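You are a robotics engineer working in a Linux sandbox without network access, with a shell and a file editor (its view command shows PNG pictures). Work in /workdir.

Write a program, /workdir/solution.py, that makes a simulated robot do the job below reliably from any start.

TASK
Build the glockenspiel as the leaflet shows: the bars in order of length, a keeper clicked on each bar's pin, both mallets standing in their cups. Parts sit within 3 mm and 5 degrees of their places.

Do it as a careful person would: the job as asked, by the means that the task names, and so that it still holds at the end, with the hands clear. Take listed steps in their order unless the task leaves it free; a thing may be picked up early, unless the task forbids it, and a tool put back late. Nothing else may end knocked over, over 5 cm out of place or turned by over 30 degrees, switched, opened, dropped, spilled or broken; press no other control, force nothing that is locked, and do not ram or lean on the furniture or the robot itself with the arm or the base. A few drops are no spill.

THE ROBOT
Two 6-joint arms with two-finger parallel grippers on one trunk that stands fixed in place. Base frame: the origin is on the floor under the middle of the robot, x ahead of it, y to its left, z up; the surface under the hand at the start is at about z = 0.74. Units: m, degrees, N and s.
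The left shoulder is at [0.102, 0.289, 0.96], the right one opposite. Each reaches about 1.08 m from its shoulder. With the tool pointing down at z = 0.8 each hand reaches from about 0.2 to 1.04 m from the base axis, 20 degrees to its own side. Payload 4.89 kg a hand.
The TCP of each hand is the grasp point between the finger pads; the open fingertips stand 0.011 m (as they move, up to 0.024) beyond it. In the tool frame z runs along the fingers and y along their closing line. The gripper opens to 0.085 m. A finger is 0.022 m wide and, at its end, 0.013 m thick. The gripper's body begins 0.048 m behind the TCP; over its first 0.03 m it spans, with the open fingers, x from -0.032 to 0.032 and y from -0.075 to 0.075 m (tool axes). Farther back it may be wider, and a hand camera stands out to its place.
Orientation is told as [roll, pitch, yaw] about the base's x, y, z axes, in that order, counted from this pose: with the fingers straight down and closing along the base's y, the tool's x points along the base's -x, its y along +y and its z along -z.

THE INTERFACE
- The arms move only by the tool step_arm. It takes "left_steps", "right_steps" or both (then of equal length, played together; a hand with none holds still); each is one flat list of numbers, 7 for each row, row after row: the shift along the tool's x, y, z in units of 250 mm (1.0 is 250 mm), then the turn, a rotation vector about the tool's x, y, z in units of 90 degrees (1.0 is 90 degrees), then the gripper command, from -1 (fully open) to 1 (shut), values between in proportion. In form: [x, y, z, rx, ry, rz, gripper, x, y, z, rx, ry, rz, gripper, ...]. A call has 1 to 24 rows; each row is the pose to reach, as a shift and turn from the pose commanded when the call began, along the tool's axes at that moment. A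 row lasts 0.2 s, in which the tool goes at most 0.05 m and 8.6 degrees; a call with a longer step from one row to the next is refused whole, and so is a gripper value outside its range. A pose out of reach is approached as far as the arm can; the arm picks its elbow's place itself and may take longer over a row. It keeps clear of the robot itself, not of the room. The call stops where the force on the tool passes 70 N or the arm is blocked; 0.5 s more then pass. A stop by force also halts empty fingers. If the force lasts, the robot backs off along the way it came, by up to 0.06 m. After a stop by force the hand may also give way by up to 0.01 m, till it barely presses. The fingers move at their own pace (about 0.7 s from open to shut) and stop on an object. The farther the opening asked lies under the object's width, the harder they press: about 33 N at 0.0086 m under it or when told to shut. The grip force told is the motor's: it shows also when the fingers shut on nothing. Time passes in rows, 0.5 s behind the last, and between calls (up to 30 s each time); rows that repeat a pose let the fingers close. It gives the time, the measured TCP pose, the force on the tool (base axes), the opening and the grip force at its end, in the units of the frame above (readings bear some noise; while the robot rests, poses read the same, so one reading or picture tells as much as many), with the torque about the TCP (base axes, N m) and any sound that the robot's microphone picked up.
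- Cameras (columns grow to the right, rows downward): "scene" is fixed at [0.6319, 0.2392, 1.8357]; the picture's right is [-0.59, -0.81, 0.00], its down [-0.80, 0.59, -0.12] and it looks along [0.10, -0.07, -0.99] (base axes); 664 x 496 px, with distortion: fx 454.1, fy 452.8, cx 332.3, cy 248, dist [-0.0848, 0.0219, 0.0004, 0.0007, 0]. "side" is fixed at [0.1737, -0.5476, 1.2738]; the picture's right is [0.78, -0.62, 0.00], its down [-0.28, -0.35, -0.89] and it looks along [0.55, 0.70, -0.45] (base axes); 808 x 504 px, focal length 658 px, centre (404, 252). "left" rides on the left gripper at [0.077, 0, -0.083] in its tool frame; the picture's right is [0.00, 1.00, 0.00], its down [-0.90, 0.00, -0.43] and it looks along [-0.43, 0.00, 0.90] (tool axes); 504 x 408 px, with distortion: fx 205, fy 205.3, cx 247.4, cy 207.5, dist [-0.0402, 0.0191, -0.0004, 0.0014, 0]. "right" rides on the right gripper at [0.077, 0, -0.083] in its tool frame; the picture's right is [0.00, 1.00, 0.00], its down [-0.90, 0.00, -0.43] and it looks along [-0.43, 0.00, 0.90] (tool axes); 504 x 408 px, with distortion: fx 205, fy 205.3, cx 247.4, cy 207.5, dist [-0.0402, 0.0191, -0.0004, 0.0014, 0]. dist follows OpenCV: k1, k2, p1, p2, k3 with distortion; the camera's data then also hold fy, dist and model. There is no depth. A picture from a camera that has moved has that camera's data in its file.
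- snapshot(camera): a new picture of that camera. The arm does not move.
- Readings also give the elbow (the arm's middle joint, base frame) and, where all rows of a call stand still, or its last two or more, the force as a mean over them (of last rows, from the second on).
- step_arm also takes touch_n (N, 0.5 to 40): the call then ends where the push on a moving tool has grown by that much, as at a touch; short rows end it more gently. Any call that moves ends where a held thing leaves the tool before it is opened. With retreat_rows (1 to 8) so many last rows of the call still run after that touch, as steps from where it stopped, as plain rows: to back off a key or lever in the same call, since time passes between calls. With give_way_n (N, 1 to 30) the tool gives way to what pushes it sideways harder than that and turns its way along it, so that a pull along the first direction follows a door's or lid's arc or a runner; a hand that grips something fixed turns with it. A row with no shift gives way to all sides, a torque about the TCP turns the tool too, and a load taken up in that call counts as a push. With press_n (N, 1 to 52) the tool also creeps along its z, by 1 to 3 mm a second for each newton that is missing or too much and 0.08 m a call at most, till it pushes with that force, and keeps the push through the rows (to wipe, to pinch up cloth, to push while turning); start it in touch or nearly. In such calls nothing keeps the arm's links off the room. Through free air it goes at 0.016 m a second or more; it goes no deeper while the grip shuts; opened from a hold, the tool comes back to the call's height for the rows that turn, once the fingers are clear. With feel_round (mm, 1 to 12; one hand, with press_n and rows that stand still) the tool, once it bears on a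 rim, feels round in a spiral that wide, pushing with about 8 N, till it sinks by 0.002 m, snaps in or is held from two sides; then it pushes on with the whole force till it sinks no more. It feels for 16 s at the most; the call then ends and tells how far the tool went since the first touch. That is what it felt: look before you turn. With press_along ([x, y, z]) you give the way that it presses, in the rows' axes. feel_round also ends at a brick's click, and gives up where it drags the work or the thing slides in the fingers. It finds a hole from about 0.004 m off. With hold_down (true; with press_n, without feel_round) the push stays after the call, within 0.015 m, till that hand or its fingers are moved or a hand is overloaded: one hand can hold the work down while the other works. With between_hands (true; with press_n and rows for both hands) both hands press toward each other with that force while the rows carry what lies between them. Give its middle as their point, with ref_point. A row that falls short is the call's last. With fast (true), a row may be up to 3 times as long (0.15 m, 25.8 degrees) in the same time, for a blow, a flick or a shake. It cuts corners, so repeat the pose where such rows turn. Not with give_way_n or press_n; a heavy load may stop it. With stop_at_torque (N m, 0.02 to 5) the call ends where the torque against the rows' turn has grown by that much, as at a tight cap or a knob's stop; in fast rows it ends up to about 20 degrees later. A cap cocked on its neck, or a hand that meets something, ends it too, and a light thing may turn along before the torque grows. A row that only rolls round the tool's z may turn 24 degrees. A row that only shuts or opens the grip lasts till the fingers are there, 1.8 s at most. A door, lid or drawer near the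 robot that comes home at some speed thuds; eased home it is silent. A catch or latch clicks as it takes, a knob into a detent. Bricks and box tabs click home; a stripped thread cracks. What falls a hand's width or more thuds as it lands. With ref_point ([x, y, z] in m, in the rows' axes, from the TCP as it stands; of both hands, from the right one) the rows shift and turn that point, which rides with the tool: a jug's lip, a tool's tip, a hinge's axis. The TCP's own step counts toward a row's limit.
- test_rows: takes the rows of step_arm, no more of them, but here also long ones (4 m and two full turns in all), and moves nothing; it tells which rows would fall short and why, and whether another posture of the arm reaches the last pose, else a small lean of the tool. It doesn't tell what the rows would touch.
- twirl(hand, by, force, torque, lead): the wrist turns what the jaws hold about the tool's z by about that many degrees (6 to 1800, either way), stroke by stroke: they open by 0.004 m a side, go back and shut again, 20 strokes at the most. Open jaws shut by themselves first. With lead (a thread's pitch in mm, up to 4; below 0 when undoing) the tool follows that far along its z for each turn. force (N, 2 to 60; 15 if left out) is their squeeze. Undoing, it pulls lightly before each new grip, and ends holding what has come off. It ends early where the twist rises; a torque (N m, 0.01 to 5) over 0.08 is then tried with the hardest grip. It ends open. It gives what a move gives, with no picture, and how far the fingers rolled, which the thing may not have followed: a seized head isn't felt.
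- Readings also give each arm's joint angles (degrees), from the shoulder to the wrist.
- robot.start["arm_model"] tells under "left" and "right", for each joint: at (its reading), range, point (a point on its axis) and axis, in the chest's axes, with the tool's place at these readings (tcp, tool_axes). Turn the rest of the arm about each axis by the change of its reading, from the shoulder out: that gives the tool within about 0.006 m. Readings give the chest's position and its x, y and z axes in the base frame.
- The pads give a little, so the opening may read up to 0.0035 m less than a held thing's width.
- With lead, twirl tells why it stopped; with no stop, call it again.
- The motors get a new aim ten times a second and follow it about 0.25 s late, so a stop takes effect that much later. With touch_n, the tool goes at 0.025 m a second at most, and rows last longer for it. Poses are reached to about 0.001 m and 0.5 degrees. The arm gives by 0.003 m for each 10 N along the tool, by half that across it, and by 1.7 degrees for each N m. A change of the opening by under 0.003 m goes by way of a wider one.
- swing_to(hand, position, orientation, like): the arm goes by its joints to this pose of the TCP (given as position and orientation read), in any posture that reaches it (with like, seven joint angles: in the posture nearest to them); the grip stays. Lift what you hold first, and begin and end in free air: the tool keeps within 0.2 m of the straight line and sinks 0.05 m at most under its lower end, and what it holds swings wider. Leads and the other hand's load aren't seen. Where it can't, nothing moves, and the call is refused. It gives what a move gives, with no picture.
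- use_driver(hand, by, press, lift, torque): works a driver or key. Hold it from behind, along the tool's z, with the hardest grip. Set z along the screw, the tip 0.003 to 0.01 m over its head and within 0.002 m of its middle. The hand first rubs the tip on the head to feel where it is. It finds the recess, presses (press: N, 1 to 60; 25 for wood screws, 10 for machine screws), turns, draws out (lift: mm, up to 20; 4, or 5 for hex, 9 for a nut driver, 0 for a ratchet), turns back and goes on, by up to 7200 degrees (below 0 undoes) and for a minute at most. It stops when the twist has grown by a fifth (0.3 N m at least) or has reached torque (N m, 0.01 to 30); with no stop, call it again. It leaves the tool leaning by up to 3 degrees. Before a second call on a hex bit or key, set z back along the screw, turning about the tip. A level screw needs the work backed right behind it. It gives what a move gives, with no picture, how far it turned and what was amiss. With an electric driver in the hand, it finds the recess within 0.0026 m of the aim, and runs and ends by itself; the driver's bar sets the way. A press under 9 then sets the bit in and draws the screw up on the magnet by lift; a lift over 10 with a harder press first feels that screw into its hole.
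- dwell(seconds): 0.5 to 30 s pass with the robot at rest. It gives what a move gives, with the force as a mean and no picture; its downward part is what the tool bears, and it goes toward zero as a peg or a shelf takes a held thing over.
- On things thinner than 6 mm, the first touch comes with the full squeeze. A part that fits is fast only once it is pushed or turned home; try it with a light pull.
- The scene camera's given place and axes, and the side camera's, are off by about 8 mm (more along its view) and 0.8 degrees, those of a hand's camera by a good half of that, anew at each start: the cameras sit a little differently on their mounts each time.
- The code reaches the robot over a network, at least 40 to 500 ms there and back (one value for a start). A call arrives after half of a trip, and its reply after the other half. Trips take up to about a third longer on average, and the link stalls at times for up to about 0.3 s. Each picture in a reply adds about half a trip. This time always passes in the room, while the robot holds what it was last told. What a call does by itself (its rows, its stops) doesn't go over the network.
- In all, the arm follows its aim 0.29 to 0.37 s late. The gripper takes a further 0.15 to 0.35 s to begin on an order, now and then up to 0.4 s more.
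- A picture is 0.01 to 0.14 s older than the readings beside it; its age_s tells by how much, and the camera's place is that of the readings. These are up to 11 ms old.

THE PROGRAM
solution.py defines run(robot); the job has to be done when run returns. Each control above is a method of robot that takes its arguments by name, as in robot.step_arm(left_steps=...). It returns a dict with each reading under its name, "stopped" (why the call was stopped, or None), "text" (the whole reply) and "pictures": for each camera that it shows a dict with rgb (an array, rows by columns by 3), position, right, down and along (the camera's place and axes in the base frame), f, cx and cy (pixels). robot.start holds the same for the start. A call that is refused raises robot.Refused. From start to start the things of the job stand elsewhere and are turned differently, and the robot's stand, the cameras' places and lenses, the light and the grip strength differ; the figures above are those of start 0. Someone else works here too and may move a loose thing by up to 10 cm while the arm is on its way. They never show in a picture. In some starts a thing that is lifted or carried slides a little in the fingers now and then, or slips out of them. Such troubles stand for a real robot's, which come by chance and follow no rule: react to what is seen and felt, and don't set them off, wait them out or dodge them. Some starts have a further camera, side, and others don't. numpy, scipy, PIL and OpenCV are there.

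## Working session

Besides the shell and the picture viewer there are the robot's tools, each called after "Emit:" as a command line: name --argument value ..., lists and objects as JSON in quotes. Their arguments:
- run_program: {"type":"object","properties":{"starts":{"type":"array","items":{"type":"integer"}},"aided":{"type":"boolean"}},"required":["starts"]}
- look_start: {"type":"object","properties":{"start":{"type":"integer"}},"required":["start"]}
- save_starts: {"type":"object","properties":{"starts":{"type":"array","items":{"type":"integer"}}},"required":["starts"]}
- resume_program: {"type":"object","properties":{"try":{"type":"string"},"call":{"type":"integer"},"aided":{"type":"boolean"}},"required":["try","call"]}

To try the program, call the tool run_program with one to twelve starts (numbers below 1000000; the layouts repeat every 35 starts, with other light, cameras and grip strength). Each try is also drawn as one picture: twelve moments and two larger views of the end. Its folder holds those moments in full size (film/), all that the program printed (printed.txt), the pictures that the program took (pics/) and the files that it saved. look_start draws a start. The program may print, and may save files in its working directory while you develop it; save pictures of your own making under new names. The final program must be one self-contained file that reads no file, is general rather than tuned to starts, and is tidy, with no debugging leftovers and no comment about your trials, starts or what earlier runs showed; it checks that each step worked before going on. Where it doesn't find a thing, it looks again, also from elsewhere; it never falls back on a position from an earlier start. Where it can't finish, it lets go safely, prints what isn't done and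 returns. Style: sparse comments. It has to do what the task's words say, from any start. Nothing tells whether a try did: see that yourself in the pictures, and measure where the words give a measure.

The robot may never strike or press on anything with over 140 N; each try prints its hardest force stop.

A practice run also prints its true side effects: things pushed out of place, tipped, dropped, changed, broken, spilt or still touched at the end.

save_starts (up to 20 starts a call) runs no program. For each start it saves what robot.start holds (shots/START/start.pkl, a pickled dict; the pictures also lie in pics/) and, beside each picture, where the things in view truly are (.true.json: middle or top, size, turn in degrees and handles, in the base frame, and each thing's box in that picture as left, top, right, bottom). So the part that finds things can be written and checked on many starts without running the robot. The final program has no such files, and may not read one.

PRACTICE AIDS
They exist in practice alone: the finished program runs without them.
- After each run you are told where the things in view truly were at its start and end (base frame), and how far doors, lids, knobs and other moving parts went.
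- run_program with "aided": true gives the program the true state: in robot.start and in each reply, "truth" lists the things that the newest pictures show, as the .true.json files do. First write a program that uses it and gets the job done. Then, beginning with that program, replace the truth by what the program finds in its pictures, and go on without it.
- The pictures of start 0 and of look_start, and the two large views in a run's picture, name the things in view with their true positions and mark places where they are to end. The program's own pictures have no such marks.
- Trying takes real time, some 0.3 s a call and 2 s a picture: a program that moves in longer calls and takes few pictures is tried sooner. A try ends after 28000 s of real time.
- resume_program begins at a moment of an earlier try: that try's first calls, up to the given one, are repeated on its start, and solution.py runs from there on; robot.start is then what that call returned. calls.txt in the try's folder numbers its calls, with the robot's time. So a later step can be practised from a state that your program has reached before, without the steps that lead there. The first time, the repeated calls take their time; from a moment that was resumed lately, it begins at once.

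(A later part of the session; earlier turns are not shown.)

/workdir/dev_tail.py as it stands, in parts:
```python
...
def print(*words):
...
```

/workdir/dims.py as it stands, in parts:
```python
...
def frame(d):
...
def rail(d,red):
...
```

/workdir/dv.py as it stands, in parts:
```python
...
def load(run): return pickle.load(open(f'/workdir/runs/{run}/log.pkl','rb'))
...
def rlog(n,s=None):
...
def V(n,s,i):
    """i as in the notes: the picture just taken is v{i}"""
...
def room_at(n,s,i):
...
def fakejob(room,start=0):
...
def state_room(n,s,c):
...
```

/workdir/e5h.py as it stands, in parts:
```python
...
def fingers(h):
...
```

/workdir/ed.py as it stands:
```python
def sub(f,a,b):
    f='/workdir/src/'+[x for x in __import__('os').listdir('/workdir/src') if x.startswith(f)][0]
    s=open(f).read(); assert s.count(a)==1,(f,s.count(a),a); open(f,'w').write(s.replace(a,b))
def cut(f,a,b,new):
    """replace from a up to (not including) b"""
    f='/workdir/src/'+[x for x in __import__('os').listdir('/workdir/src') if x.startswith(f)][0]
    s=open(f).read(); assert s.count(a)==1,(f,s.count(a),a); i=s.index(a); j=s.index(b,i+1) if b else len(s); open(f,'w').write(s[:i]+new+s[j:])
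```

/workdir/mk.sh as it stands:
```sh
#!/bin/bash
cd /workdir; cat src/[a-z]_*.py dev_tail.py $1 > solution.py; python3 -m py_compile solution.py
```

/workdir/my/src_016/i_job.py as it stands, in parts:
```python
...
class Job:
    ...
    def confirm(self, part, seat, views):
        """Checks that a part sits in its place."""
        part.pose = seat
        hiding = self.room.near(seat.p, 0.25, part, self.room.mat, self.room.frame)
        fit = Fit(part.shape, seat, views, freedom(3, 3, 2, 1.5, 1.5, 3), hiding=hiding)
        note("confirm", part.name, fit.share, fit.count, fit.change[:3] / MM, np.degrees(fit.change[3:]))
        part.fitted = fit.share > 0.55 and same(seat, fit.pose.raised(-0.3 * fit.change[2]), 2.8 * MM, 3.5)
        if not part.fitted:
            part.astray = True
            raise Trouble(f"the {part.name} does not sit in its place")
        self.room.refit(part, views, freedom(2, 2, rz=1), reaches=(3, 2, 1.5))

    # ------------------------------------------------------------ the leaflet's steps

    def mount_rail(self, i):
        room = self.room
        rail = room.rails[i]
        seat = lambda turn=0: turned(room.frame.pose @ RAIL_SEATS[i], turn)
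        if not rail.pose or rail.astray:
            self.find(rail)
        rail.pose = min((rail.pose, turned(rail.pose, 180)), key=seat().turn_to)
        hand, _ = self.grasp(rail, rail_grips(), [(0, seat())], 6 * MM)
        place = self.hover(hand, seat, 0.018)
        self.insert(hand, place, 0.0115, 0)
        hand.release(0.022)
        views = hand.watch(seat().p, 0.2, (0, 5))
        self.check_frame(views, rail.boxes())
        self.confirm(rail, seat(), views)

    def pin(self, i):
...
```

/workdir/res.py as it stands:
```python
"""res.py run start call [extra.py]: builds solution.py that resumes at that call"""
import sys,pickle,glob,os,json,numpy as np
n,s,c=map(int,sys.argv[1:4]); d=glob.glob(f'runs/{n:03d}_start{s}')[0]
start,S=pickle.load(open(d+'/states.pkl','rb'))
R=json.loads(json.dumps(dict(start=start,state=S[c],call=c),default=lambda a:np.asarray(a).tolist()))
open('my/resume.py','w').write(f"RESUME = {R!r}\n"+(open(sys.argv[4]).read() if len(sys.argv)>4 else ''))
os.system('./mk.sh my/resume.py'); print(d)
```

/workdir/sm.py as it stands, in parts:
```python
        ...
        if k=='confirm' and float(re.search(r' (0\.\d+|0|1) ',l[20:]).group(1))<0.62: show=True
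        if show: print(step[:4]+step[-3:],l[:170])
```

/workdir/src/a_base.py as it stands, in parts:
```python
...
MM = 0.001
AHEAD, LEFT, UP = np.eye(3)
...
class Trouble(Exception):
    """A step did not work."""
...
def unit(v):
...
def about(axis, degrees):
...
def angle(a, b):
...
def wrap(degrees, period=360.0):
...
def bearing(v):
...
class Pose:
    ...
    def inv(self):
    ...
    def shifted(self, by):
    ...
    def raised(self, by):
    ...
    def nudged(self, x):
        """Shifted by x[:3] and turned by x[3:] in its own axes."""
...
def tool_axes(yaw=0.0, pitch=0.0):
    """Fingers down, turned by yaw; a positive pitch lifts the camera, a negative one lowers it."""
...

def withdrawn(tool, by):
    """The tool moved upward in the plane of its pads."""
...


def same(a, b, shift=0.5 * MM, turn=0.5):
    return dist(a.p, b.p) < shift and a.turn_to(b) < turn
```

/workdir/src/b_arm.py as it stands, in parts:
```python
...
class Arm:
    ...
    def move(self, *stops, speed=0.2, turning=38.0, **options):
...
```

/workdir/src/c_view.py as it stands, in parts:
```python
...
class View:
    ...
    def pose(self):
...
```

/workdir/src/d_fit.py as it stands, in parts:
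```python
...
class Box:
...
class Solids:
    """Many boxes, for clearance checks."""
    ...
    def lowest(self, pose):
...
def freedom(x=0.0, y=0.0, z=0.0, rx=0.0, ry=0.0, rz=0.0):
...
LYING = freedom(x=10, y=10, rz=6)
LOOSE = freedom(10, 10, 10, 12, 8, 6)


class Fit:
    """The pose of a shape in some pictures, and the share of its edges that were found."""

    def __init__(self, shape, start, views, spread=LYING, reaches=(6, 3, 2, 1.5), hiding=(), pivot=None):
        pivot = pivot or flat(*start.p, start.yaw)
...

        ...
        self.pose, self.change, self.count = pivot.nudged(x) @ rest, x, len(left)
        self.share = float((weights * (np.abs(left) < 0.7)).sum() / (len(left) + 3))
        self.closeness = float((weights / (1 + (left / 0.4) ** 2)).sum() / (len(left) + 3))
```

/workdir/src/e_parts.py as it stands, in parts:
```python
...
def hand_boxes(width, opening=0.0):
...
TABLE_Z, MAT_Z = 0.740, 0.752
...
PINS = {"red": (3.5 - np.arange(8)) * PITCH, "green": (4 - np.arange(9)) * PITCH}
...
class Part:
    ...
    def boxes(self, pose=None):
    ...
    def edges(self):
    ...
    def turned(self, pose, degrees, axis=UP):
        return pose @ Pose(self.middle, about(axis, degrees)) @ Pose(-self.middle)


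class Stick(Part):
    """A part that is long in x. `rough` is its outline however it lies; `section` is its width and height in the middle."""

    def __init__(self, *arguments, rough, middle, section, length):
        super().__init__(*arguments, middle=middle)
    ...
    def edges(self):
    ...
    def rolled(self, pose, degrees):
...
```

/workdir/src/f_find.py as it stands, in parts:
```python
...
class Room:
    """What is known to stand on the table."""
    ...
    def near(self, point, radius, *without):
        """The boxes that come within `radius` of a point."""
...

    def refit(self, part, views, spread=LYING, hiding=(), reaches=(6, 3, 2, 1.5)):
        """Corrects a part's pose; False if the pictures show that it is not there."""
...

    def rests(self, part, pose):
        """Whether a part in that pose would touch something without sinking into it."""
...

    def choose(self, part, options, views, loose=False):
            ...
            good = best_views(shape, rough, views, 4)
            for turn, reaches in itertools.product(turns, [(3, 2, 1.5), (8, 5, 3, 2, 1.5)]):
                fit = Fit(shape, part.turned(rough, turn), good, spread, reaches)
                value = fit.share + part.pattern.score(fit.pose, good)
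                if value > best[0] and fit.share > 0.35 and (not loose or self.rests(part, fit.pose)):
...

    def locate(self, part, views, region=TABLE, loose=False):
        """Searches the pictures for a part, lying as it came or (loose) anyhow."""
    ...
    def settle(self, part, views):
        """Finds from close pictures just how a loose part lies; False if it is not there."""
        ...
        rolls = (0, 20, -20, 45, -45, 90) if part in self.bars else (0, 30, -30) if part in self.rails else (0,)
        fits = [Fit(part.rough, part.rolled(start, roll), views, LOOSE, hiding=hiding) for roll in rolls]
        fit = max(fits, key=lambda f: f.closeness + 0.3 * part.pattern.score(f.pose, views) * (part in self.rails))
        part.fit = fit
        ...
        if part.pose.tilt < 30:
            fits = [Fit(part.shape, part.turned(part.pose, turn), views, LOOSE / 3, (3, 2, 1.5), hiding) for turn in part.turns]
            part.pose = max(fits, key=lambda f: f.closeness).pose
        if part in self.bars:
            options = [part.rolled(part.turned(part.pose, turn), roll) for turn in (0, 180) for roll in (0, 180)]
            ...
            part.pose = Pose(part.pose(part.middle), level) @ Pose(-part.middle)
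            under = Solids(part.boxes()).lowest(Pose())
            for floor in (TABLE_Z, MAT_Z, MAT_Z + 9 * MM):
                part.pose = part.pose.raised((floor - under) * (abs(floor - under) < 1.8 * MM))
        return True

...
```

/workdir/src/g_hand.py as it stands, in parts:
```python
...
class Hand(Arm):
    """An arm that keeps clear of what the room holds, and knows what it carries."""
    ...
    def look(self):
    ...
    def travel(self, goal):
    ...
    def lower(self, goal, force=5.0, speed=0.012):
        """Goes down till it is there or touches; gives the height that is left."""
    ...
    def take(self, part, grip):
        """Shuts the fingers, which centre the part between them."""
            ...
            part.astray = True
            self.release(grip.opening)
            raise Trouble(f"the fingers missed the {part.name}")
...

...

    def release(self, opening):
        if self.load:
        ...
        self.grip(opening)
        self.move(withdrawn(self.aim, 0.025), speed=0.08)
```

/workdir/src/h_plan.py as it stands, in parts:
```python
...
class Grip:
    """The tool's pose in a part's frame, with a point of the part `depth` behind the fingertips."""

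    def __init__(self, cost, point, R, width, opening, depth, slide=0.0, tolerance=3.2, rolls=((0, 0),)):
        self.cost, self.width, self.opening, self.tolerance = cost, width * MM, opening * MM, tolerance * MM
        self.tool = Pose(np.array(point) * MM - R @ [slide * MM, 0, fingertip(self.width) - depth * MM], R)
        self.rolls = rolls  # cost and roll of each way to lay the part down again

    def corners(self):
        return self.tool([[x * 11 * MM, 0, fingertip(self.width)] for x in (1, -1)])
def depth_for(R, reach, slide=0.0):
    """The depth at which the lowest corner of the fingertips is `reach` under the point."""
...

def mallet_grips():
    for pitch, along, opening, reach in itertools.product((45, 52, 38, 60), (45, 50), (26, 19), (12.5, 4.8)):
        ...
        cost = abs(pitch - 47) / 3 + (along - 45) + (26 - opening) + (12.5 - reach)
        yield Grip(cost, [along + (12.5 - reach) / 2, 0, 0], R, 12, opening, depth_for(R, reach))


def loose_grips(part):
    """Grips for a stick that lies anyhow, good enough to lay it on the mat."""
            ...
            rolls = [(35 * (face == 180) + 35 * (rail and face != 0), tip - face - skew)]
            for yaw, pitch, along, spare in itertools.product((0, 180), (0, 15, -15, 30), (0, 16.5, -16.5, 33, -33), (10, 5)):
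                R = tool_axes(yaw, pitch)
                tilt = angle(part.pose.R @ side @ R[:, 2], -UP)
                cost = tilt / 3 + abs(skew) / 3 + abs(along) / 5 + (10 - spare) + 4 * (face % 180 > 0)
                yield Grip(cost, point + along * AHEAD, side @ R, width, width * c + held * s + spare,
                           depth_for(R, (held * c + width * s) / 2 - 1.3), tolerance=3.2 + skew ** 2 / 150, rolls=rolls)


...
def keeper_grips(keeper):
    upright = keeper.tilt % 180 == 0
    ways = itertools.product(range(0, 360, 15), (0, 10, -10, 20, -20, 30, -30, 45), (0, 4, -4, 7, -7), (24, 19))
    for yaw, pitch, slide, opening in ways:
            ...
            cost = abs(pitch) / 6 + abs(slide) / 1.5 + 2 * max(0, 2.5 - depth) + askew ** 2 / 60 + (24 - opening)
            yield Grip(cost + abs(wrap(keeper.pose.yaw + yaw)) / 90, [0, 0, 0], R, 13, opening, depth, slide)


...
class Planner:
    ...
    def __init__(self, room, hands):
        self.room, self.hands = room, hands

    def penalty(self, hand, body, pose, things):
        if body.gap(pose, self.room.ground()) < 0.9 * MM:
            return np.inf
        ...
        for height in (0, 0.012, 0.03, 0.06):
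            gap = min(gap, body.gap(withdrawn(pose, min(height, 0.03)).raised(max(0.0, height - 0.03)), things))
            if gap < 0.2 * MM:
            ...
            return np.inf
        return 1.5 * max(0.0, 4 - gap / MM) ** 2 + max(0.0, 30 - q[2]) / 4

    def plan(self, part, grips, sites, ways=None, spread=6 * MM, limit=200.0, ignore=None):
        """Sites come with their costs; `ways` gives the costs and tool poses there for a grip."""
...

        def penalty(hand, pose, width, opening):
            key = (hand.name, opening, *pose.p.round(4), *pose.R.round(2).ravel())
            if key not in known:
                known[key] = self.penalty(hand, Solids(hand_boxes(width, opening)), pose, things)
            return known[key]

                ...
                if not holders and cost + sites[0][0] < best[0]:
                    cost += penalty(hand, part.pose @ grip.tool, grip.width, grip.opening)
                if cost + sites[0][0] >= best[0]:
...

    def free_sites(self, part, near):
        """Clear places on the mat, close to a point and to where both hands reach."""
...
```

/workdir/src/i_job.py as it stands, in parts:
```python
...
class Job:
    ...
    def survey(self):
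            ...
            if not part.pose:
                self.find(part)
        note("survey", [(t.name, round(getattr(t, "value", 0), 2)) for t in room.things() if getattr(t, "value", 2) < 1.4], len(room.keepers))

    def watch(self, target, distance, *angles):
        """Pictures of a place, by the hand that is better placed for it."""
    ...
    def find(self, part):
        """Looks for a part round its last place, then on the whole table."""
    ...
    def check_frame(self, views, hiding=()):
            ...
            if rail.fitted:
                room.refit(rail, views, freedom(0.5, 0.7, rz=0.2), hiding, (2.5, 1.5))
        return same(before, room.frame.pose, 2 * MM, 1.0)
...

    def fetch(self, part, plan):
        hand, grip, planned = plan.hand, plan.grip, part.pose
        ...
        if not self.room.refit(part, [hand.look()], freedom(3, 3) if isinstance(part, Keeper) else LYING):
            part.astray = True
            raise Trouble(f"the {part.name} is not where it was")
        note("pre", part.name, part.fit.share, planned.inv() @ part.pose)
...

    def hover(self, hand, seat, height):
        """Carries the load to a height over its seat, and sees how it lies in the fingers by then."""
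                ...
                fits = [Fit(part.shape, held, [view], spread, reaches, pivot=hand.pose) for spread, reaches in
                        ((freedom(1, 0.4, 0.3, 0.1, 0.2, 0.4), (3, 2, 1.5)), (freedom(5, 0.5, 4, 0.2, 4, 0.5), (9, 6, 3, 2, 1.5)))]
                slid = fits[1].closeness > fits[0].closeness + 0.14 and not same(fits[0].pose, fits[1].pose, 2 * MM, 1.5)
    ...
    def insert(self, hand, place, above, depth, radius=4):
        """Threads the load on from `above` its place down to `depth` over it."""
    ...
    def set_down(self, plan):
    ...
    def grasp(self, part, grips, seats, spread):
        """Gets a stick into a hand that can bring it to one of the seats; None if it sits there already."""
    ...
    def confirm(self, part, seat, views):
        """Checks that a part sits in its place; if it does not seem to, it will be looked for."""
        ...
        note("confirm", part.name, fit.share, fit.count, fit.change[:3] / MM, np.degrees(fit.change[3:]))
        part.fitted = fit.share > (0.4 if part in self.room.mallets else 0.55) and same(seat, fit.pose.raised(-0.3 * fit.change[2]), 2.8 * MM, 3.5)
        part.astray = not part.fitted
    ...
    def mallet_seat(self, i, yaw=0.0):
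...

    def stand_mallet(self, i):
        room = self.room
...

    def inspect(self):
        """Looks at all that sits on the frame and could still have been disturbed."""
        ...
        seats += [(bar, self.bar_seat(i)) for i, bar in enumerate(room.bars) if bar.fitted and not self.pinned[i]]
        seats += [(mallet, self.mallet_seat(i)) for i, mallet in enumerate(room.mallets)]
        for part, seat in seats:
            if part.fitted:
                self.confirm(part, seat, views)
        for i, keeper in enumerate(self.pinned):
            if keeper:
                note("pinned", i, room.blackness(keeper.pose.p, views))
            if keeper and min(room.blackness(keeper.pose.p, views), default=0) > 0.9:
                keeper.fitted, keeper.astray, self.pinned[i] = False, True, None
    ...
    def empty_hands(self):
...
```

View /workdir/my/a.png

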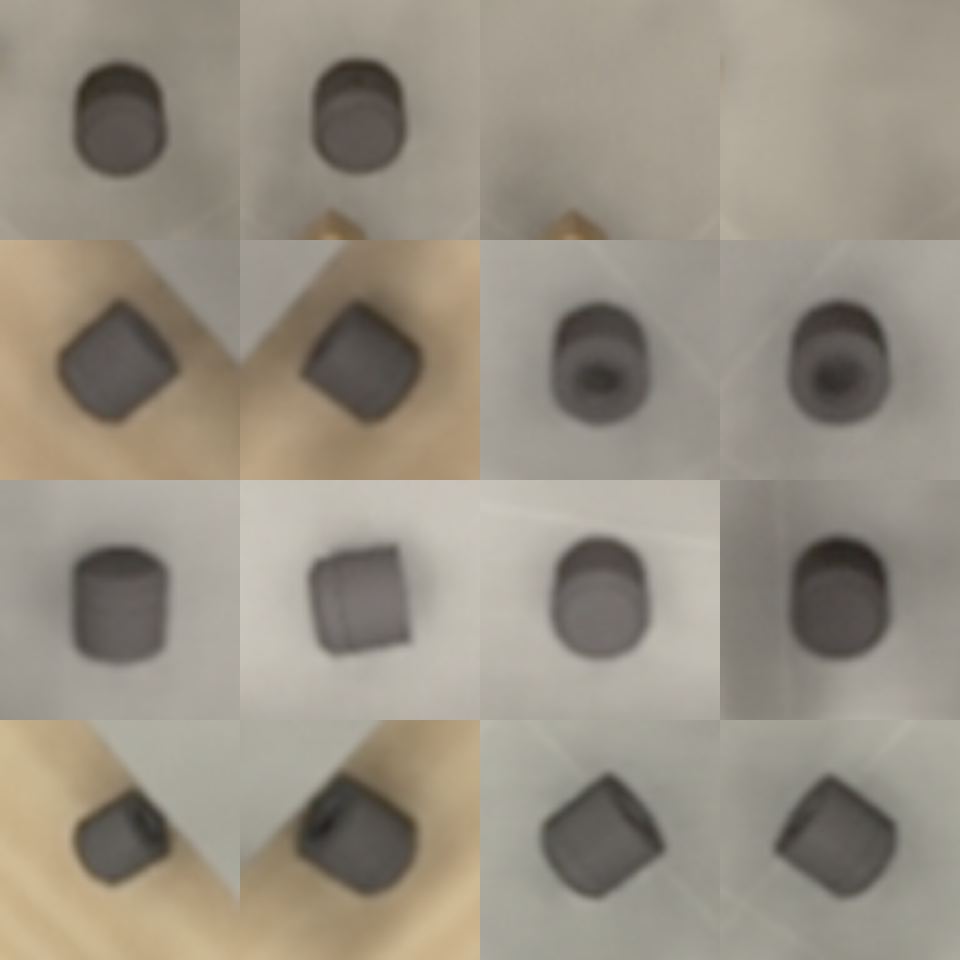

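```bash
cd /workdir && cat > e1.py <<'E'
from ed import *
cut('a','def withdrawn(tool, by):','def same','''def withdrawn(tool, by, axial=False):
    """The tool moved upward in the plane of its pads, or (axial) twice as far back along its fingers."""
    closing = tool.R[:, 1]
    return tool.shifted(by * (-2 * tool.R[:, 2] if axial else unit(UP - closing[2] * closing)))


''')
sub('d_fit','''len(left) + 3))
        self.closeness = float((weights / (1 + (left / 0.4) ** 2)).sum() / (len(left) + 3))
''','''len(left) + 3))
        self.closeness = float((weights / (1 + (left / 0.4) ** 2)).sum() / (len(left) + 3))


def best_fit(shape, starts, views, spread, hiding=(), searches=(NARROW, WIDE)):
    fits = [Fit(shape, start, views, spread, reaches, hiding) for start in starts for reaches in searches]
    return max(fits, key=lambda fit: fit.closeness)
''')
sub('d_fit','LOOSE = freedom(10, 10, 10, 12, 8, 6)\n','LOOSE = freedom(10, 10, 10, 12, 8, 6)\nNARROW, WIDE = (3, 2, 1.5), (6, 3, 2, 1.5)  # how far edges are sought, in pixels, round by round\n')
sub('d_fit','reaches=(6, 3, 2, 1.5), hiding=(), pivot','reaches=WIDE, hiding=(), pivot')
sub('e','''        return pose @ Pose(self.middle, about(axis, degrees)) @ Pose(-self.middle)
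''','''        return pose @ Pose(self.middle, about(axis, degrees)) @ Pose(-self.middle)

    def slid(self, pose):
        """Poses that look much alike: little tells where a rail lies along its length."""
        slides = range(-16, 17, 4) if self.name.endswith("rail") else [0]
        return [pose @ Pose(AHEAD * slide * MM) for slide in slides]
''')
cut('f','    def refit(self, part','    def rests','''    def refit(self, part, views, spread=LYING, hiding=(), finely=False):
        """Corrects a part's pose; False if the pictures show that it is not there."""
        starts, searches = ([part.pose], [NARROW]) if finely else (part.slid(part.pose), [NARROW, WIDE])
        fit = best_fit(part.edges(), starts, views, spread, self.hiding(part) + list(hiding), searches)
        if fit.share > 0.5:
            part.pose = fit.pose
        part.fit = fit
        return fit.share > 0.5 or fit.count < 10

''')
sub('f','''            for turn, reaches in itertools.product(turns, [(3, 2, 1.5), (8, 5, 3, 2, 1.5)]):
                fit = Fit(shape, part.turned(rough, turn), good, spread, reaches)
''','''            for turn, reaches in itertools.product(turns, [NARROW, (8, 5, *NARROW)]):
                fit = best_fit(shape, part.slid(part.turned(rough, turn)), good, spread, searches=[reaches])
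''')
sub('f','''        fits = [Fit(part.rough, part.rolled(start, roll), views, LOOSE, hiding=hiding) for roll in rolls]
''','''        start = best_fit(part.rough, part.slid(start), views, LOOSE, hiding, [NARROW]).pose
        fits = [best_fit(part.rough, [part.rolled(start, roll)], views, LOOSE, hiding) for roll in rolls]
''')
sub('f','''            fits = [Fit(part.shape, part.turned(part.pose, turn), views, LOOSE / 3, (3, 2, 1.5), hiding) for turn in part.turns]
            part.pose = max(fits, key=lambda f: f.closeness).pose
''','''            starts = [part.turned(part.pose, turn) for turn in part.turns]
            part.pose = best_fit(part.shape, starts, views, LOOSE / 3, hiding, [NARROW]).pose
''')
sub('f','''            under = Solids(part.boxes()).lowest(Pose())
            for floor in (TABLE_Z, MAT_Z, MAT_Z + 9 * MM):
                part.pose = part.pose.raised((floor - under) * (abs(floor - under) < 1.8 * MM))
''','''        under = Solids(part.boxes()).lowest(Pose())
        for floor in (TABLE_Z, MAT_Z, MAT_Z + 9 * MM):
            part.pose = part.pose.raised((floor - under) * (abs(floor - under) < 1.8 * MM))
''')
sub('g','self.release(grip.opening)','self.release(grip.opening, grip.axial)')
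sub('g','def release(self, opening):','def release(self, opening, axial=False):')
sub('g','withdrawn(self.aim, 0.025), speed','withdrawn(self.aim, 0.025, axial), speed')
sub('h','''tolerance=3.2, rolls=((0, 0),)):''','''tolerance=3.2, rolls=((0, 0),), axial=False):''')
sub('h','''        self.rolls = rolls  # cost and roll of each way to lay the part down again
''','''        self.rolls = rolls  # cost and roll of each way to lay the part down again
        self.axial = axial  # the hand comes along its fingers, not from above
''')
sub('h','def mallet_grips():','def mallet_grips(axial=False):')
sub('h','R, 12, opening, depth_for(R, reach))','R, 12, opening, depth_for(R, reach), axial=axial)')
sub('h','''            for yaw, pitch, along, spare in itertools.product((0, 180), (0, 15, -15, 30), (0, 16.5, -16.5, 33, -33), (10, 5)):
''','''            ways = itertools.product((0, 180), (0, 15, -15, 30), (0, 16.5, -16.5, 33, -33), (10, 5), (1.3, 2.8))
            for yaw, pitch, along, spare, short in ways:
''')
sub('h','+ 4 * (face % 180 > 0)','+ 4 * (face % 180 > 0) + 12 * (short > 2)')
sub('h','/ 2 - 1.3), tolerance','/ 2 - short), tolerance')
sub('h','''(0, 10, -10, 20, -20, 30, -30, 45), (0, 4''','''(0, 10, -10, 20, -20, 30, -30, 45, -40), (0, 4''')
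sub('h','''            yield Grip(cost + abs(wrap(keeper.pose.yaw + yaw)) / 90, [0, 0, 0], R, 13, opening, depth, slide)
''','''            cost += abs(wrap(keeper.pose.yaw + yaw)) / 90
            for axial in (False, True)[:1 + (abs(pitch) >= 20)]:
                yield Grip(cost + 8 * axial, [0, 0, 0], R, 13, opening, depth, slide, axial=axial)
''')
sub('h','''        self.room, self.hands = room, hands

    def penalty(self, hand, body, pose, things):''','''        self.room, self.hands = room, hands
        self.failed = []  # tool poses at which a grip went wrong

    def penalty(self, hand, body, pose, things, axial=False):''')
sub('h','withdrawn(pose, min(height, 0.03)).raised','withdrawn(pose, min(height, 0.03), axial).raised')
sub('h','''        return 1.5 * max(0.0, 4 - gap / MM) ** 2 + max(0.0, 30 - q[2]) / 4''','''        failures = sum(same(pose.nudged([0, 0, 0, 0, 0, turn]), other, 0.012, 28) for other in self.failed for turn in (0, np.pi))
        return 1.5 * max(0.0, 4 - gap / MM) ** 2 + max(0.0, 30 - q[2]) / 4 + 15 * failures''')
sub('h','''        def penalty(hand, pose, width, opening):
            key = (hand.name, opening, *pose''','''        def penalty(hand, pose, width, opening, axial=False):
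            key = (hand.name, opening, axial, *pose''')
sub('h','Solids(hand_boxes(width, opening)), pose, things)','Solids(hand_boxes(width, opening)), pose, things, axial)')
sub('h','part.pose @ grip.tool, grip.width, grip.opening)','part.pose @ grip.tool, grip.width, grip.opening, grip.axial)')
sub('i','hiding, (2.5, 1.5))','hiding, finely=True)')
cut('i','    def fetch(self, part, plan):','    def hover','''    def seize(self, part, plan):
        """Shuts a hand on a part, after a last look at it."""
        hand, grip, planned = plan.hand, plan.grip, part.pose
        hand.opening, hand.plan = grip.opening, plan
        hand.travel(withdrawn(planned @ grip.tool, 0.03, grip.axial))
        part.astray = True
        if not self.room.refit(part, [hand.look()], freedom(3, 3) if isinstance(part, Keeper) else LYING):
            raise Trouble(f"the {part.name} is not where it was")
        note("pre", part.name, part.fit.share, planned.inv() @ part.pose)
        if not same(planned, part.pose, 3 * MM, 3):
            raise Trouble(f"the {part.name} has moved")
        pick = part.pose @ grip.tool
        self.planner.failed.append(pick)
        hand.move(withdrawn(pick, 0.015, grip.axial), speed=0.06)
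        if hand.lower(pick, 5, 0.02) > 2.5 * MM:
            hand.move(withdrawn(pick, 0.03, grip.axial), speed=0.06)
            raise Trouble(f"the fingers met something at the {part.name}")
        hand.take(part, grip)
        self.planner.failed.pop()
        part.astray = False
        note("took", hand.width, grip.tool.inv() @ hand.hold.inv())

    def fetch(self, part, plan):
        hand, grip = plan.hand, plan.grip
        self.seize(part, plan)
        pick = hand.aim
        if not hand.move(withdrawn(pick, 0.03 if grip.axial else 0.014, grip.axial), speed=0.025, touch_n=8):
            self.planner.failed.append(pick)
            hand.move(pick, speed=0.025, touch_n=8)
            hand.release(grip.opening, grip.axial)
            part.astray = True
            raise Trouble(f"the {part.name} is stuck")

''')
sub('g','''            part.astray = True
            self.release(grip''','''            self.release(grip''')
sub('i','(3, 2, 1.5)), (freedom(5, 0.5, 4, 0.2, 4, 0.5), (9, 6, 3, 2, 1.5)))]','NARROW), (freedom(5, 0.5, 4, 0.2, 4, 0.5), (9, *WIDE)))]')
cut('i','        part.fitted = fit.share > (0.4','            self.find(part)\n            if part in self.room.rails:\n                part.pose = min((part.pose, part.turned(part.pose, 180)), key=seat.turn_to)','''        part.fitted = fit.share > 0.55 and same(seat, fit.pose.raised(-0.3 * fit.change[2]), 2.8 * MM, 3.5)
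        part.astray = not part.fitted
        if part.fitted:
            self.room.refit(part, views, freedom(2, 2, rz=1), finely=True)

    def confirm_mallet(self, i, views):
        """Checks that a mallet stands upright in its cup; one that leans there keeps the pose in which it is seen."""
        room, seat = self.room, self.mallet_seat(i)
        mallet = room.mallets[i]
        starts = [seat] + [seat @ Pose(R=about(about(AHEAD, way) @ UP, 3)) for way in range(0, 360, 45)]
        hiding = room.near(seat.p, 0.25, mallet, room.mat, room.frame)
        fit = best_fit(mallet.shape, starts, views, freedom(1, 1, 1.5, 1, 1), hiding)
        lean = angle(fit.pose.R[:, 0], UP)
        note("mallet", i, fit.share, lean, (fit.pose(mallet.middle) - seat(mallet.middle)) / MM)
        mallet.astray = fit.share < 0.5
        mallet.fitted = not mallet.astray and lean < 1.4
        if not mallet.astray:
            mallet.pose = fit.pose

    def landed(self, part, seat):
        """Looks for a part that went astray; True if it sits in its place."""
        if part.astray and not any(hand.load for hand in self.hands):
''')
cut('i','    def stand_mallet(self, i):','    def inspect','''    def straighten(self, mallet, seats):
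        """Takes a mallet that leans in its cup by the handle and sets it upright."""
        lean = mallet.pose @ seats[0][1].inv()
        for cost, seat in seats:
            mallet.pose = lean @ seat
            if plan := self.planner.plan(mallet, mallet_grips(axial=True), [(cost, seat)], spread=10 * MM, limit=60):
                self.seize(mallet, plan)
                plan.hand.move(seat @ plan.hand.hold.inv(), speed=0.02, touch_n=5)
                return plan.hand
        mallet.astray = True
        raise Trouble("no hand gets at the leaning mallet")

    def stand_mallet(self, i):
        mallet = self.room.mallets[i]
        if mallet.astray and not any(hand.load for hand in self.hands):
            self.confirm_mallet(i, self.watch(self.mallet_seat(i)(mallet.middle), 0.3, (-40, -10), (40, -10)))
            if mallet.fitted:
                return
        seats = [(abs(yaw) / 10, self.mallet_seat(i, yaw)) for yaw in (0, 25, -25, 50, -50, 80)]
        if mallet.pose and not mallet.astray and angle(mallet.pose.R[:, 0], UP) < 10:
            hand = self.straighten(mallet, seats)
        else:
            hand = self.grasp(mallet, mallet_grips(), seats, 10 * MM)
            yaw = wrap(bearing(-hand.plan.site.R[:, 2]) - self.room.frame.pose.yaw)
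            self.insert(hand, self.hover(hand, lambda: self.mallet_seat(i, yaw), 0.036), 0.031, 0)
        hand.release(0.024, axial=True)
        mallet.pose, mallet.fitted = self.mallet_seat(i), True

''')
sub('i','''        seats += [(mallet, self.mallet_seat(i)) for i, mallet in enumerate(room.mallets)]
''','')
sub('i','''                self.confirm(part, seat, views)
        for i, keeper''','''                self.confirm(part, seat, views)
        for i, mallet in enumerate(room.mallets):
            if mallet.fitted:
                self.confirm_mallet(i, views)
        for i, keeper''')
E
python3 e1.py && ./mk.sh && sed -i "s/        if show: print/        if k=='mallet' and (num(5)<0.6 or num(6)>0.8): show=True\n        if show: print/" sm.py && cat > t9.py <<'E'
from dv import *
def note(*w): print('  ',*[np.round(x,2) if not isinstance(x,str) else x for x in w],end='')
for n,s in [(22,s) for s in (0,1,2,3,5,6,7,9)]+[(21,27),(21,32)]:
    L=rlog(n,s); k=len(L); r=state_room(n,s,9999); vs=[V(n,s,i) for i in (k-2,k-1,k)]
    j,f=fakejob(Room(),s); j.room.__dict__.update(r.__dict__); t=time.time()
    for i in (0,1): j.confirm_mallet(i,vs)
    print(' ',s,round(time.time()-t,1))
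r=room_at(22,2,30); vs=[V(22,2,j) for j in (28,29,30)]; rail=r.rails[1]; rail.pose=None;t=time.time()
r.locate(rail,vs,Box([-210]*3,[210]*3,Pose([0.79,0.2,0.755])),True); r.settle(rail,vs); print(rail.pose,rail.fit.share,time.time()-t)
r=room_at(22,2,25); rail=r.rails[1]; print(rail.pose); r.refit(rail,[V(22,2,25)]); print(rail.pose,rail.fit.share)
r=state_room(22,4,166); vs=[V(22,4,j) for j in (48,49,50)]; bar=r.bars[4]; r.settle(bar,vs); print(bar.pose)
j,f=fakejob(r,4); P=j.planner; t=time.time(); print(P.plan(bar,list(loose_grips(bar)),P.free_sites(bar,bar.pose.p),stick_ways,0.012),P.cost,time.time()-t)
E
python3 t9.py
```

```text
   mallet 0 0.774 0.06 [ 0.1605 -0.1966  0.721 ]
   mallet 1 0.77 0.233 [ 0.6353 -0.2756  0.512 ]
  0 4.2
   mallet 0 0.759 0.224 [ 0.299  -0.4077  1.0359]
   mallet 1 0.716 0.143 [ 0.3702 -0.8926  0.5147]
  1 3.9
   mallet 0 0.756 2.96 [0.0283 4.8288 1.0782]
   mallet 1 0.776 2.98 [-3.3393  3.6892  0.763 ]
  2 3.7
   mallet 0 0.76 0.163 [ 0.0204 -0.3272  1.331 ]
   mallet 1 0.712 0.073 [0.073 0.343 0.83 ]
  3 4.3
   mallet 0 0.711 0.204 [ 0.4859 -0.5625  0.6161]
   mallet 1 0.73 2.616 [-1.2199  4.1674  0.6412]
  5 3.7
   mallet 0 0.741 0.164 [0.3276 0.4703 1.3865]
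   mallet 1 0.769 0.132 [0.1086 0.1586 1.1184]
  6 3.8
   mallet 0 0.71 0.159 [ 0.1403 -0.4104  0.3998]
   mallet 1 0.708 0.103 [ 0.324  -0.1438  0.5345]
  7 3.2
   mallet 0 0.736 0.17 [ 0.121  -0.7602  1.4535]
   mallet 1 0.733 0.114 [ 0.5866 -0.3712  1.056 ]
  9 3.1
   mallet 0 0.79 0.143 [ 0.2886 -0.1962  0.6001]
   mallet 1 0.793 0.112 [-0.2139 -0.3956  0.5868]
  27 3.0
   mallet 0 0.749 0.191 [ 0.1032 -0.0381  1.2384]
   mallet 1 0.722 2.796 [-1.8027  4.3236  0.6142]
  32 3.6
<[795.4 202.7 752. ] [90.5  0.   0. ]> 0.7219826741631307 3.154261589050293
<[834.7 217.1 752. ] [89.9  0.   0. ]>
<[834.6 224.3 752. ] [90.  0.  0.]> 0.8178593858822684
<[784.9 -31.8 762.6] [ -0.3  -0.1 -22.1]>
<dv.Plan object at 0x7f13df0a8d70> 30.093499512710977 1.7558305263519287
```

```bash
cd /workdir && cat > x3.py <<'E'
_restore = restore
def restore(j, s):
    _restore(j, s)
    for m in j.room.mallets: m.fitted, m.astray = False, True
E
python3 res.py 22 2 429 x3.py
```

```text
runs/022_start2
```

Emit:
resume_program --try "runs/022_start2" --call 429 --aided true

```text
start 2: the program ran to its end; ended at 1236 s after 193 calls; force stops 0; side effects: none; picture: runs/023_start2/film.png
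truly, at the start (base frame, m): glockenspiel frame middle [0.655, 0.221, 0.772], turned -90.0 degrees; red felt rail middle [0.78, 0.225, 0.767], turned -90.0 degrees; green felt rail middle [0.833, 0.225, 0.762], turned -90.0 degrees; red note bar middle [0.66, -0.129, 0.764], turned -90.0 degrees; orange note bar middle [0.66, -0.015, 0.764], turned -90.0 degrees; yellow note bar middle [0.66, -0.186, 0.764], turned -90.0 degrees; green note bar middle [0.66, -0.072, 0.764], turned -90.0 degrees; teal note bar middle [0.838, -0.072, 0.764], turned -90.0 degrees; blue note bar middle [0.838, -0.186, 0.764], turned -90.0 degrees; purple note bar middle [0.838, -0.015, 0.764], turned -90.0 degrees; white note bar middle [0.838, -0.129, 0.764], turned -90.0 degrees; mallet middle [0.741, -0.247, 0.767], turned -90.0 degrees; mallet middle [0.741, -0.297, 0.767], turned -90.0 degrees; bar keeper middle [0.968, 0.375, 0.746], turned -179.0 degrees; bar keeper middle [0.867, 0.4, 0.758], turned -101.0 degrees; bar keeper middle [0.913, 0.161, 0.758], turned 129.0 degrees
truly, at the end (base frame, m): glockenspiel frame middle [0.655, 0.221, 0.772], turned -90.0 degrees; red felt rail middle [0.695, 0.24, 0.797], turned -93.0 degrees; green felt rail middle [0.614, 0.24, 0.792], turned -86.0 degrees; red note bar middle [0.656, 0.356, 0.799], turned -90.0 degrees; orange note bar middle [0.656, 0.322, 0.799], turned -91.0 degrees; yellow note bar middle [0.656, 0.289, 0.799], turned -90.0 degrees; green note bar middle [0.656, 0.255, 0.799], turned -90.0 degrees; teal note bar middle [0.656, 0.223, 0.799], turned -89.0 degrees; blue note bar middle [0.657, 0.19, 0.799], turned -90.0 degrees; purple note bar middle [0.657, 0.156, 0.799], turned -90.0 degrees; white note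 bar middle [0.656, 0.124, 0.799], turned -90.0 degrees; mallet middle [0.685, 0.059, 0.862], turned -44.0 degrees; mallet middle [0.626, 0.059, 0.862], turned -65.0 degrees; bar keeper middle [0.689, 0.124, 0.81], turned 61.0 degrees; bar keeper middle [0.691, 0.157, 0.81], turned 169.0 degrees; bar keeper middle [0.694, 0.223, 0.81], turned -142.0 degrees
c622 The glockenspiel is built.
```

```bash
cd /workdir; head -12 runs/023_start2/notes.txt | cut -c1-200; python3 sm.py 23 | head -20; tail -8 runs/023_start2/notes.txt | cut -c1-150; python3 - <<'E'
import pickle
start,S=pickle.load(open('/workdir/runs/022_start2/states.pkl','rb')); print(sorted(S)[-5:], [(t[0],t[3]) for t in S[429]['things']], S[429]['pinned'])
E
```

```text
c429 t0 v0 state stand_mallet [0]
c434 t843 v2 mallet 0 0.7276 0.173 [0.32 0.35 0.75]
c434 t843 v2 state stand_mallet [1]
c438 t850 v4 mallet 1 0.2975 4.097 [-5.33  4.18 -0.36]
c470 t918 v18 found mallet 1 <[ 641.7 -297.6  767.8] [-0.1 -0.1 -0.5]> 0.8817 
c470 t918 v18 plan mallet right 5.427 <[59.5  0.  11.3] [ 0. 52.  0.]v>
c472 t924 v19 pre mallet 0.9206 <[0.1 0.2 0. ] [-0.2  0.  -0. ]>
c475 t928 v19 took 0.0116 <[-0.3  0.   0.9] [0.  0.3 0. ]>
c479 t937 v20 held False [[0.8333 0.6077 33 [ 0.05 -0.   -0.01] [ 0.01  0.   -0.08]] [0.8333 0.6337 33 [-0.04  0.01 -0.37] [ 0.02  0.57 -0.11]]]
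c479 t937 v20 frame 0.734 646 [-0.82  1.04 -0.06]
c481 t939 v20 steady [ 0.46 -0.24 30.77]
c482 t940 v20 lowered 0.02717 [-0.3 -0.5  0.3]
===== runs/023_start2
stan[1] c438 t850 v4 mallet 1 0.2975 4.097 [-5.33  4.18 -0.36]
stan[1] c470 t918 v18 found mallet 1 <[ 641.7 -297.6  767.8] [-0.1 -0.1 -0.5]> 0.8817 
stan[1] c483 t944 v20 lowered again 0.002067 [ 0.  -0.9  6.2]
clic[2] c496 t972 v25 keeper False <[691.4 157.2 810. ] [0. 0. 0.]> [[0.26 90 2] [0.24 90 -180] [0.23 90 -92] [0.2 90 92]] 0.3507
clic[2] c501 t986 v27 keeper False <[712.4 168.4 781.3] [0. 0. 0.]> [[0.28 90 -90] [0.28 180 0] [0.22 90 91] [0.21 90 -43]] 0.2857
clic[2] c519 t1022 v32 felt [-1.68  0.46 -0.15] stopped in row 2 (left hand): it sank and bears again, or is held from two sides; the commanded pose is now the measured one
clic[3] c537 t1064 v36 felt [-2.33  1.12 -1.17] stopped in row 2 (left hand): it sank and bears again, or is held from two sides; the commanded pose is now the measured one
clic[4] c543 t1075 v38 keeper False <[932.2 157.5 746. ] [0. 0. 0.]> [[0.14 90 49] [0.13 90 -139] [0.1 0 0] [0.1 90 175]] 0.1844
clic[4] c560 t1109 v42 felt [-2.21  0.1  -1.16] stopped in row 2 (left hand): it sank and bears again, or is held from two sides; the commanded pose is now the measured one
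clic[5] c578 t1144 v46 felt [-1.83 -0.05 -0.53] stopped in row 2 (left hand): it sank and bears again, or is held from two sides; the commanded pose is now the measured one
clic[6] c595 t1179 v50 felt [-2.44 -0.42 -0.68] stopped in row 2 (left hand): it sank and bears again, or is held from two sides; the commanded pose is now the measured one
clic[7] c613 t1216 v54 felt [-2.5  -1.16 -0.13] stopped in row 2 (left hand): it sank and bears again, or is held from two sides; the commanded pose is now the measured one
inspt[] c622 t1236 v57 PRINT The glockenspiel is built.
c621 t1229 v57 pinned 1 [0.57 0.51 0.63]
c621 t1229 v57 pinned 2 [0.62 0.54 0.54]
c621 t1229 v57 pinned 3 [0.53 0.49 0.43]
c621 t1229 v57 pinned 4 [0.59 0.47 0.53]
c621 t1229 v57 pinned 5 [0.62 0.52 0.53]
c621 t1229 v57 pinned 6 [0.63 0.46 0.59]
c621 t1229 v57 pinned 7 [0.32 0.24 0.29]
c622 t1236 v57 PRINT The glockenspiel is built.
[407, 409, 422, 429, 430] [('mat', False), ('basket', False), ('leaflet', False), ('frame', False), ('red rail', True), ('green rail', True), ('red bar', True), ('orange bar', True), ('yellow bar', True), ('green bar', True), ('teal bar', True), ('blue bar', True), ('purple bar', True), ('white bar', True), ('mallet', True), ('mallet', True), ('keeper', True), ('keeper', True), ('keeper', True), ('keeper', True), ('keeper', True), ('keeper', True), ('keeper', True), ('keeper', True)] [1, 4, 0, 7, 6, 3, 2, 5]
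```

```bash
cd /workdir && cat > x2.py <<'E'
LEAN = [30, 200]
_release = Hand.release
def release(self, opening, axial=False):
    if self.load and self.load.name == "mallet" and LEAN:
        c = (self.pose @ self.hold)([0.014, 0, 0])
        self.move(Pose(c, about(about(UP, LEAN.pop()) @ AHEAD, 3)) @ Pose(-c) @ self.aim, speed=0.02)
    _release(self, opening, axial)
Hand.release = release
def work(self):
    room, planner = self.room, self.planner
    self.survey()
    def attempt(f, *a):
        note("state", f.__name__)
        try: f(*a)
        except Trouble as t: print("Setback", t); self.empty_hands()
    def tip(part, side):
        R = about(AHEAD, -90) @ tool_axes(90, -35)
        R = tool_axes(90 * side, 0) @ about(LEFT, 0)
        grips = []
        for x, pitch in itertools.product(PINS[part.colour][3:-3], (35, 28, 42)):
            R = about(AHEAD, -90 * side) @ tool_axes(90 * side, -pitch)
            grips.append(Grip(abs(x) / 4 + abs(pitch - 35), [x, 0, 22], R, 4, 12, 4, rolls=[(0, 90 * side)]))
        plan = planner.plan(part, grips, planner.free_sites(part, part.pose.p), stick_ways, 0.012)
        if not plan: raise Trouble("no tip plan")
        self.fetch(part, plan); self.set_down(plan)
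    for rail in room.rails[:1]:
        attempt(tip, rail, 1); attempt(self.find, rail)
        if rail.pose.tilt < 30: attempt(tip, rail, -1); attempt(self.find, rail)
        for _ in range(3):
            if rail.pose.tilt > 30: attempt(self.lay_out, rail); attempt(self.find, rail)
    for _ in range(3):
        todo = [i for i in (0, 1) if not room.mallets[i].fitted]
        for i in todo: attempt(self.stand_mallet, i)
        if todo: attempt(self.inspect)
Job.work = work
E
./mk.sh x2.py
```

```text
(no output)
```

Emit:
run_program --starts '[9,6]' --aided true

```text
start 9: the program ran to its end; ended at 314 s after 133 calls; force stops 0; side effects: none; picture: runs/024_start9/film.png
truly, at the start (base frame, m): glockenspiel frame middle [0.653, 0.269, 0.772], turned -90.0 degrees; red felt rail middle [0.778, 0.273, 0.767], turned -90.0 degrees; green felt rail middle [0.831, 0.274, 0.762], turned -90.0 degrees; red note bar middle [0.659, -0.081, 0.764], turned -90.0 degrees; orange note bar middle [0.658, 0.033, 0.764], turned -90.0 degrees; yellow note bar middle [0.659, -0.138, 0.764], turned -90.0 degrees; green note bar middle [0.658, -0.024, 0.764], turned -90.0 degrees; teal note bar middle [0.836, -0.023, 0.764], turned -90.0 degrees; blue note bar middle [0.837, -0.137, 0.764], turned -90.0 degrees; purple note bar middle [0.836, 0.034, 0.764], turned -90.0 degrees; white note bar middle [0.837, -0.08, 0.764], turned -90.0 degrees; mallet middle [0.74, -0.199, 0.767], turned -90.0 degrees; mallet middle [0.74, -0.249, 0.767], turned -90.0 degrees; bar keeper middle [0.964, 0.368, 0.746], turned 10.0 degrees; bar keeper middle [0.875, 0.464, 0.758], turned -42.0 degrees; bar keeper middle [0.941, 0.198, 0.746], turned -99.0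 degrees
truly, at the end (base frame, m): glockenspiel frame middle [0.652, 0.269, 0.772], turned -90.0 degrees; red felt rail middle [0.778, 0.273, 0.767], turned -90.0 degrees; green felt rail middle [0.831, 0.274, 0.762], turned -90.0 degrees; red note bar middle [0.659, -0.081, 0.764], turned -90.0 degrees; orange note bar middle [0.658, 0.033, 0.764], turned -90.0 degrees; yellow note bar middle [0.659, -0.138, 0.764], turned -90.0 degrees; green note bar middle [0.658, -0.024, 0.764], turned -90.0 degrees; teal note bar middle [0.836, -0.023, 0.764], turned -90.0 degrees; blue note bar middle [0.837, -0.137, 0.764], turned -90.0 degrees; purple note bar middle [0.836, 0.034, 0.764], turned -90.0 degrees; white note bar middle [0.837, -0.08, 0.764], turned -90.0 degrees; mallet middle [0.682, 0.107, 0.862], turned -91.0 degrees; mallet middle [0.622, 0.107, 0.862], turned -86.0 degrees; bar keeper middle [0.964, 0.368, 0.746], turned 10.0 degrees; bar keeper middle [0.875, 0.464, 0.758], turned -42.0 degrees; bar keeper middle [0.941, 0.198, 0.746], turned -99.0 degrees
c35 Setback no tip plan
c48 Setback the fingers met something at the red rail
c98 Setback the fingers met something at the mallet
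c133 Not done: mount the red rail; mount the green rail; lay the red bar; lay the orange bar; lay the yellow bar; lay the green bar; lay the teal bar; lay the blue bar; lay the purple bar; lay the white bar; click a keeper on the red bar; click a keeper on the orange bar; click a keeper on the yellow bar; click a keeper on the green bar; click a keeper on the teal bar; click a keeper on the blue bar; click a keeper on the purple bar; click a keeper on the white bar.

start 6: the program ran to its end; ended at 262 s after 99 calls; force stops 0; side effects: none; picture: runs/024_start6/film.png
truly, at the start (base frame, m): glockenspiel frame middle [0.705, 0.271, 0.772], turned -90.0 degrees; red felt rail middle [0.83, 0.275, 0.767], turned -90.0 degrees; green felt rail middle [0.883, 0.275, 0.762], turned -90.0 degrees; red note bar middle [0.71, -0.079, 0.764], turned -90.0 degrees; orange note bar middle [0.71, 0.035, 0.764], turned -90.0 degrees; yellow note bar middle [0.71, -0.136, 0.764], turned -90.0 degrees; green note bar middle [0.71, -0.022, 0.764], turned -90.0 degrees; teal note bar middle [0.888, -0.022, 0.764], turned -90.0 degrees; blue note bar middle [0.888, -0.136, 0.764], turned -90.0 degrees; purple note bar middle [0.888, 0.035, 0.764], turned -90.0 degrees; white note bar middle [0.888, -0.079, 0.764], turned -90.0 degrees; mallet middle [0.791, -0.197, 0.767], turned -90.0 degrees; mallet middle [0.791, -0.247, 0.767], turned -90.0 degrees; bar keeper middle [0.942, 0.111, 0.758], turned -169.0 degrees; bar keeper middle [0.853, 0.461, 0.758], turned 175.0 degrees; bar keeper middle [0.98, 0.381, 0.746], turned -143.0 degrees
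truly, at the end (base frame, m): glockenspiel frame middle [0.705, 0.271, 0.772], turned -90.0 degrees; red felt rail middle [0.83, 0.275, 0.767], turned -90.0 degrees; green felt rail middle [0.883, 0.275, 0.762], turned -90.0 degrees; red note bar middle [0.71, -0.079, 0.764], turned -90.0 degrees; orange note bar middle [0.71, 0.035, 0.764], turned -90.0 degrees; yellow note bar middle [0.71, -0.136, 0.764], turned -90.0 degrees; green note bar middle [0.71, -0.022, 0.764], turned -90.0 degrees; teal note bar middle [0.888, -0.022, 0.764], turned -90.0 degrees; blue note bar middle [0.888, -0.136, 0.764], turned -90.0 degrees; purple note bar middle [0.888, 0.035, 0.764], turned -90.0 degrees; white note bar middle [0.888, -0.079, 0.764], turned -90.0 degrees; mallet middle [0.733, 0.108, 0.862], turned -90.0 degrees; mallet middle [0.673, 0.109, 0.862], turned -90.0 degrees; bar keeper middle [0.942, 0.111, 0.758], turned -169.0 degrees; bar keeper middle [0.853, 0.461, 0.758], turned 175.0 degrees; bar keeper middle [0.98, 0.381, 0.746], turned -143.0 degrees
c35 Setback no tip plan
c41 Setback no tip plan
c99 Not done: mount the red rail; mount the green rail; lay the red bar; lay the orange bar; lay the yellow bar; lay the green bar; lay the teal bar; lay the blue bar; lay the purple bar; lay the white bar; click a keeper on the red bar; click a keeper on the orange bar; click a keeper on the yellow bar; click a keeper on the green bar; click a keeper on the teal bar; click a keeper on the blue bar; click a keeper on the purple bar; click a keeper on the white bar.
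```

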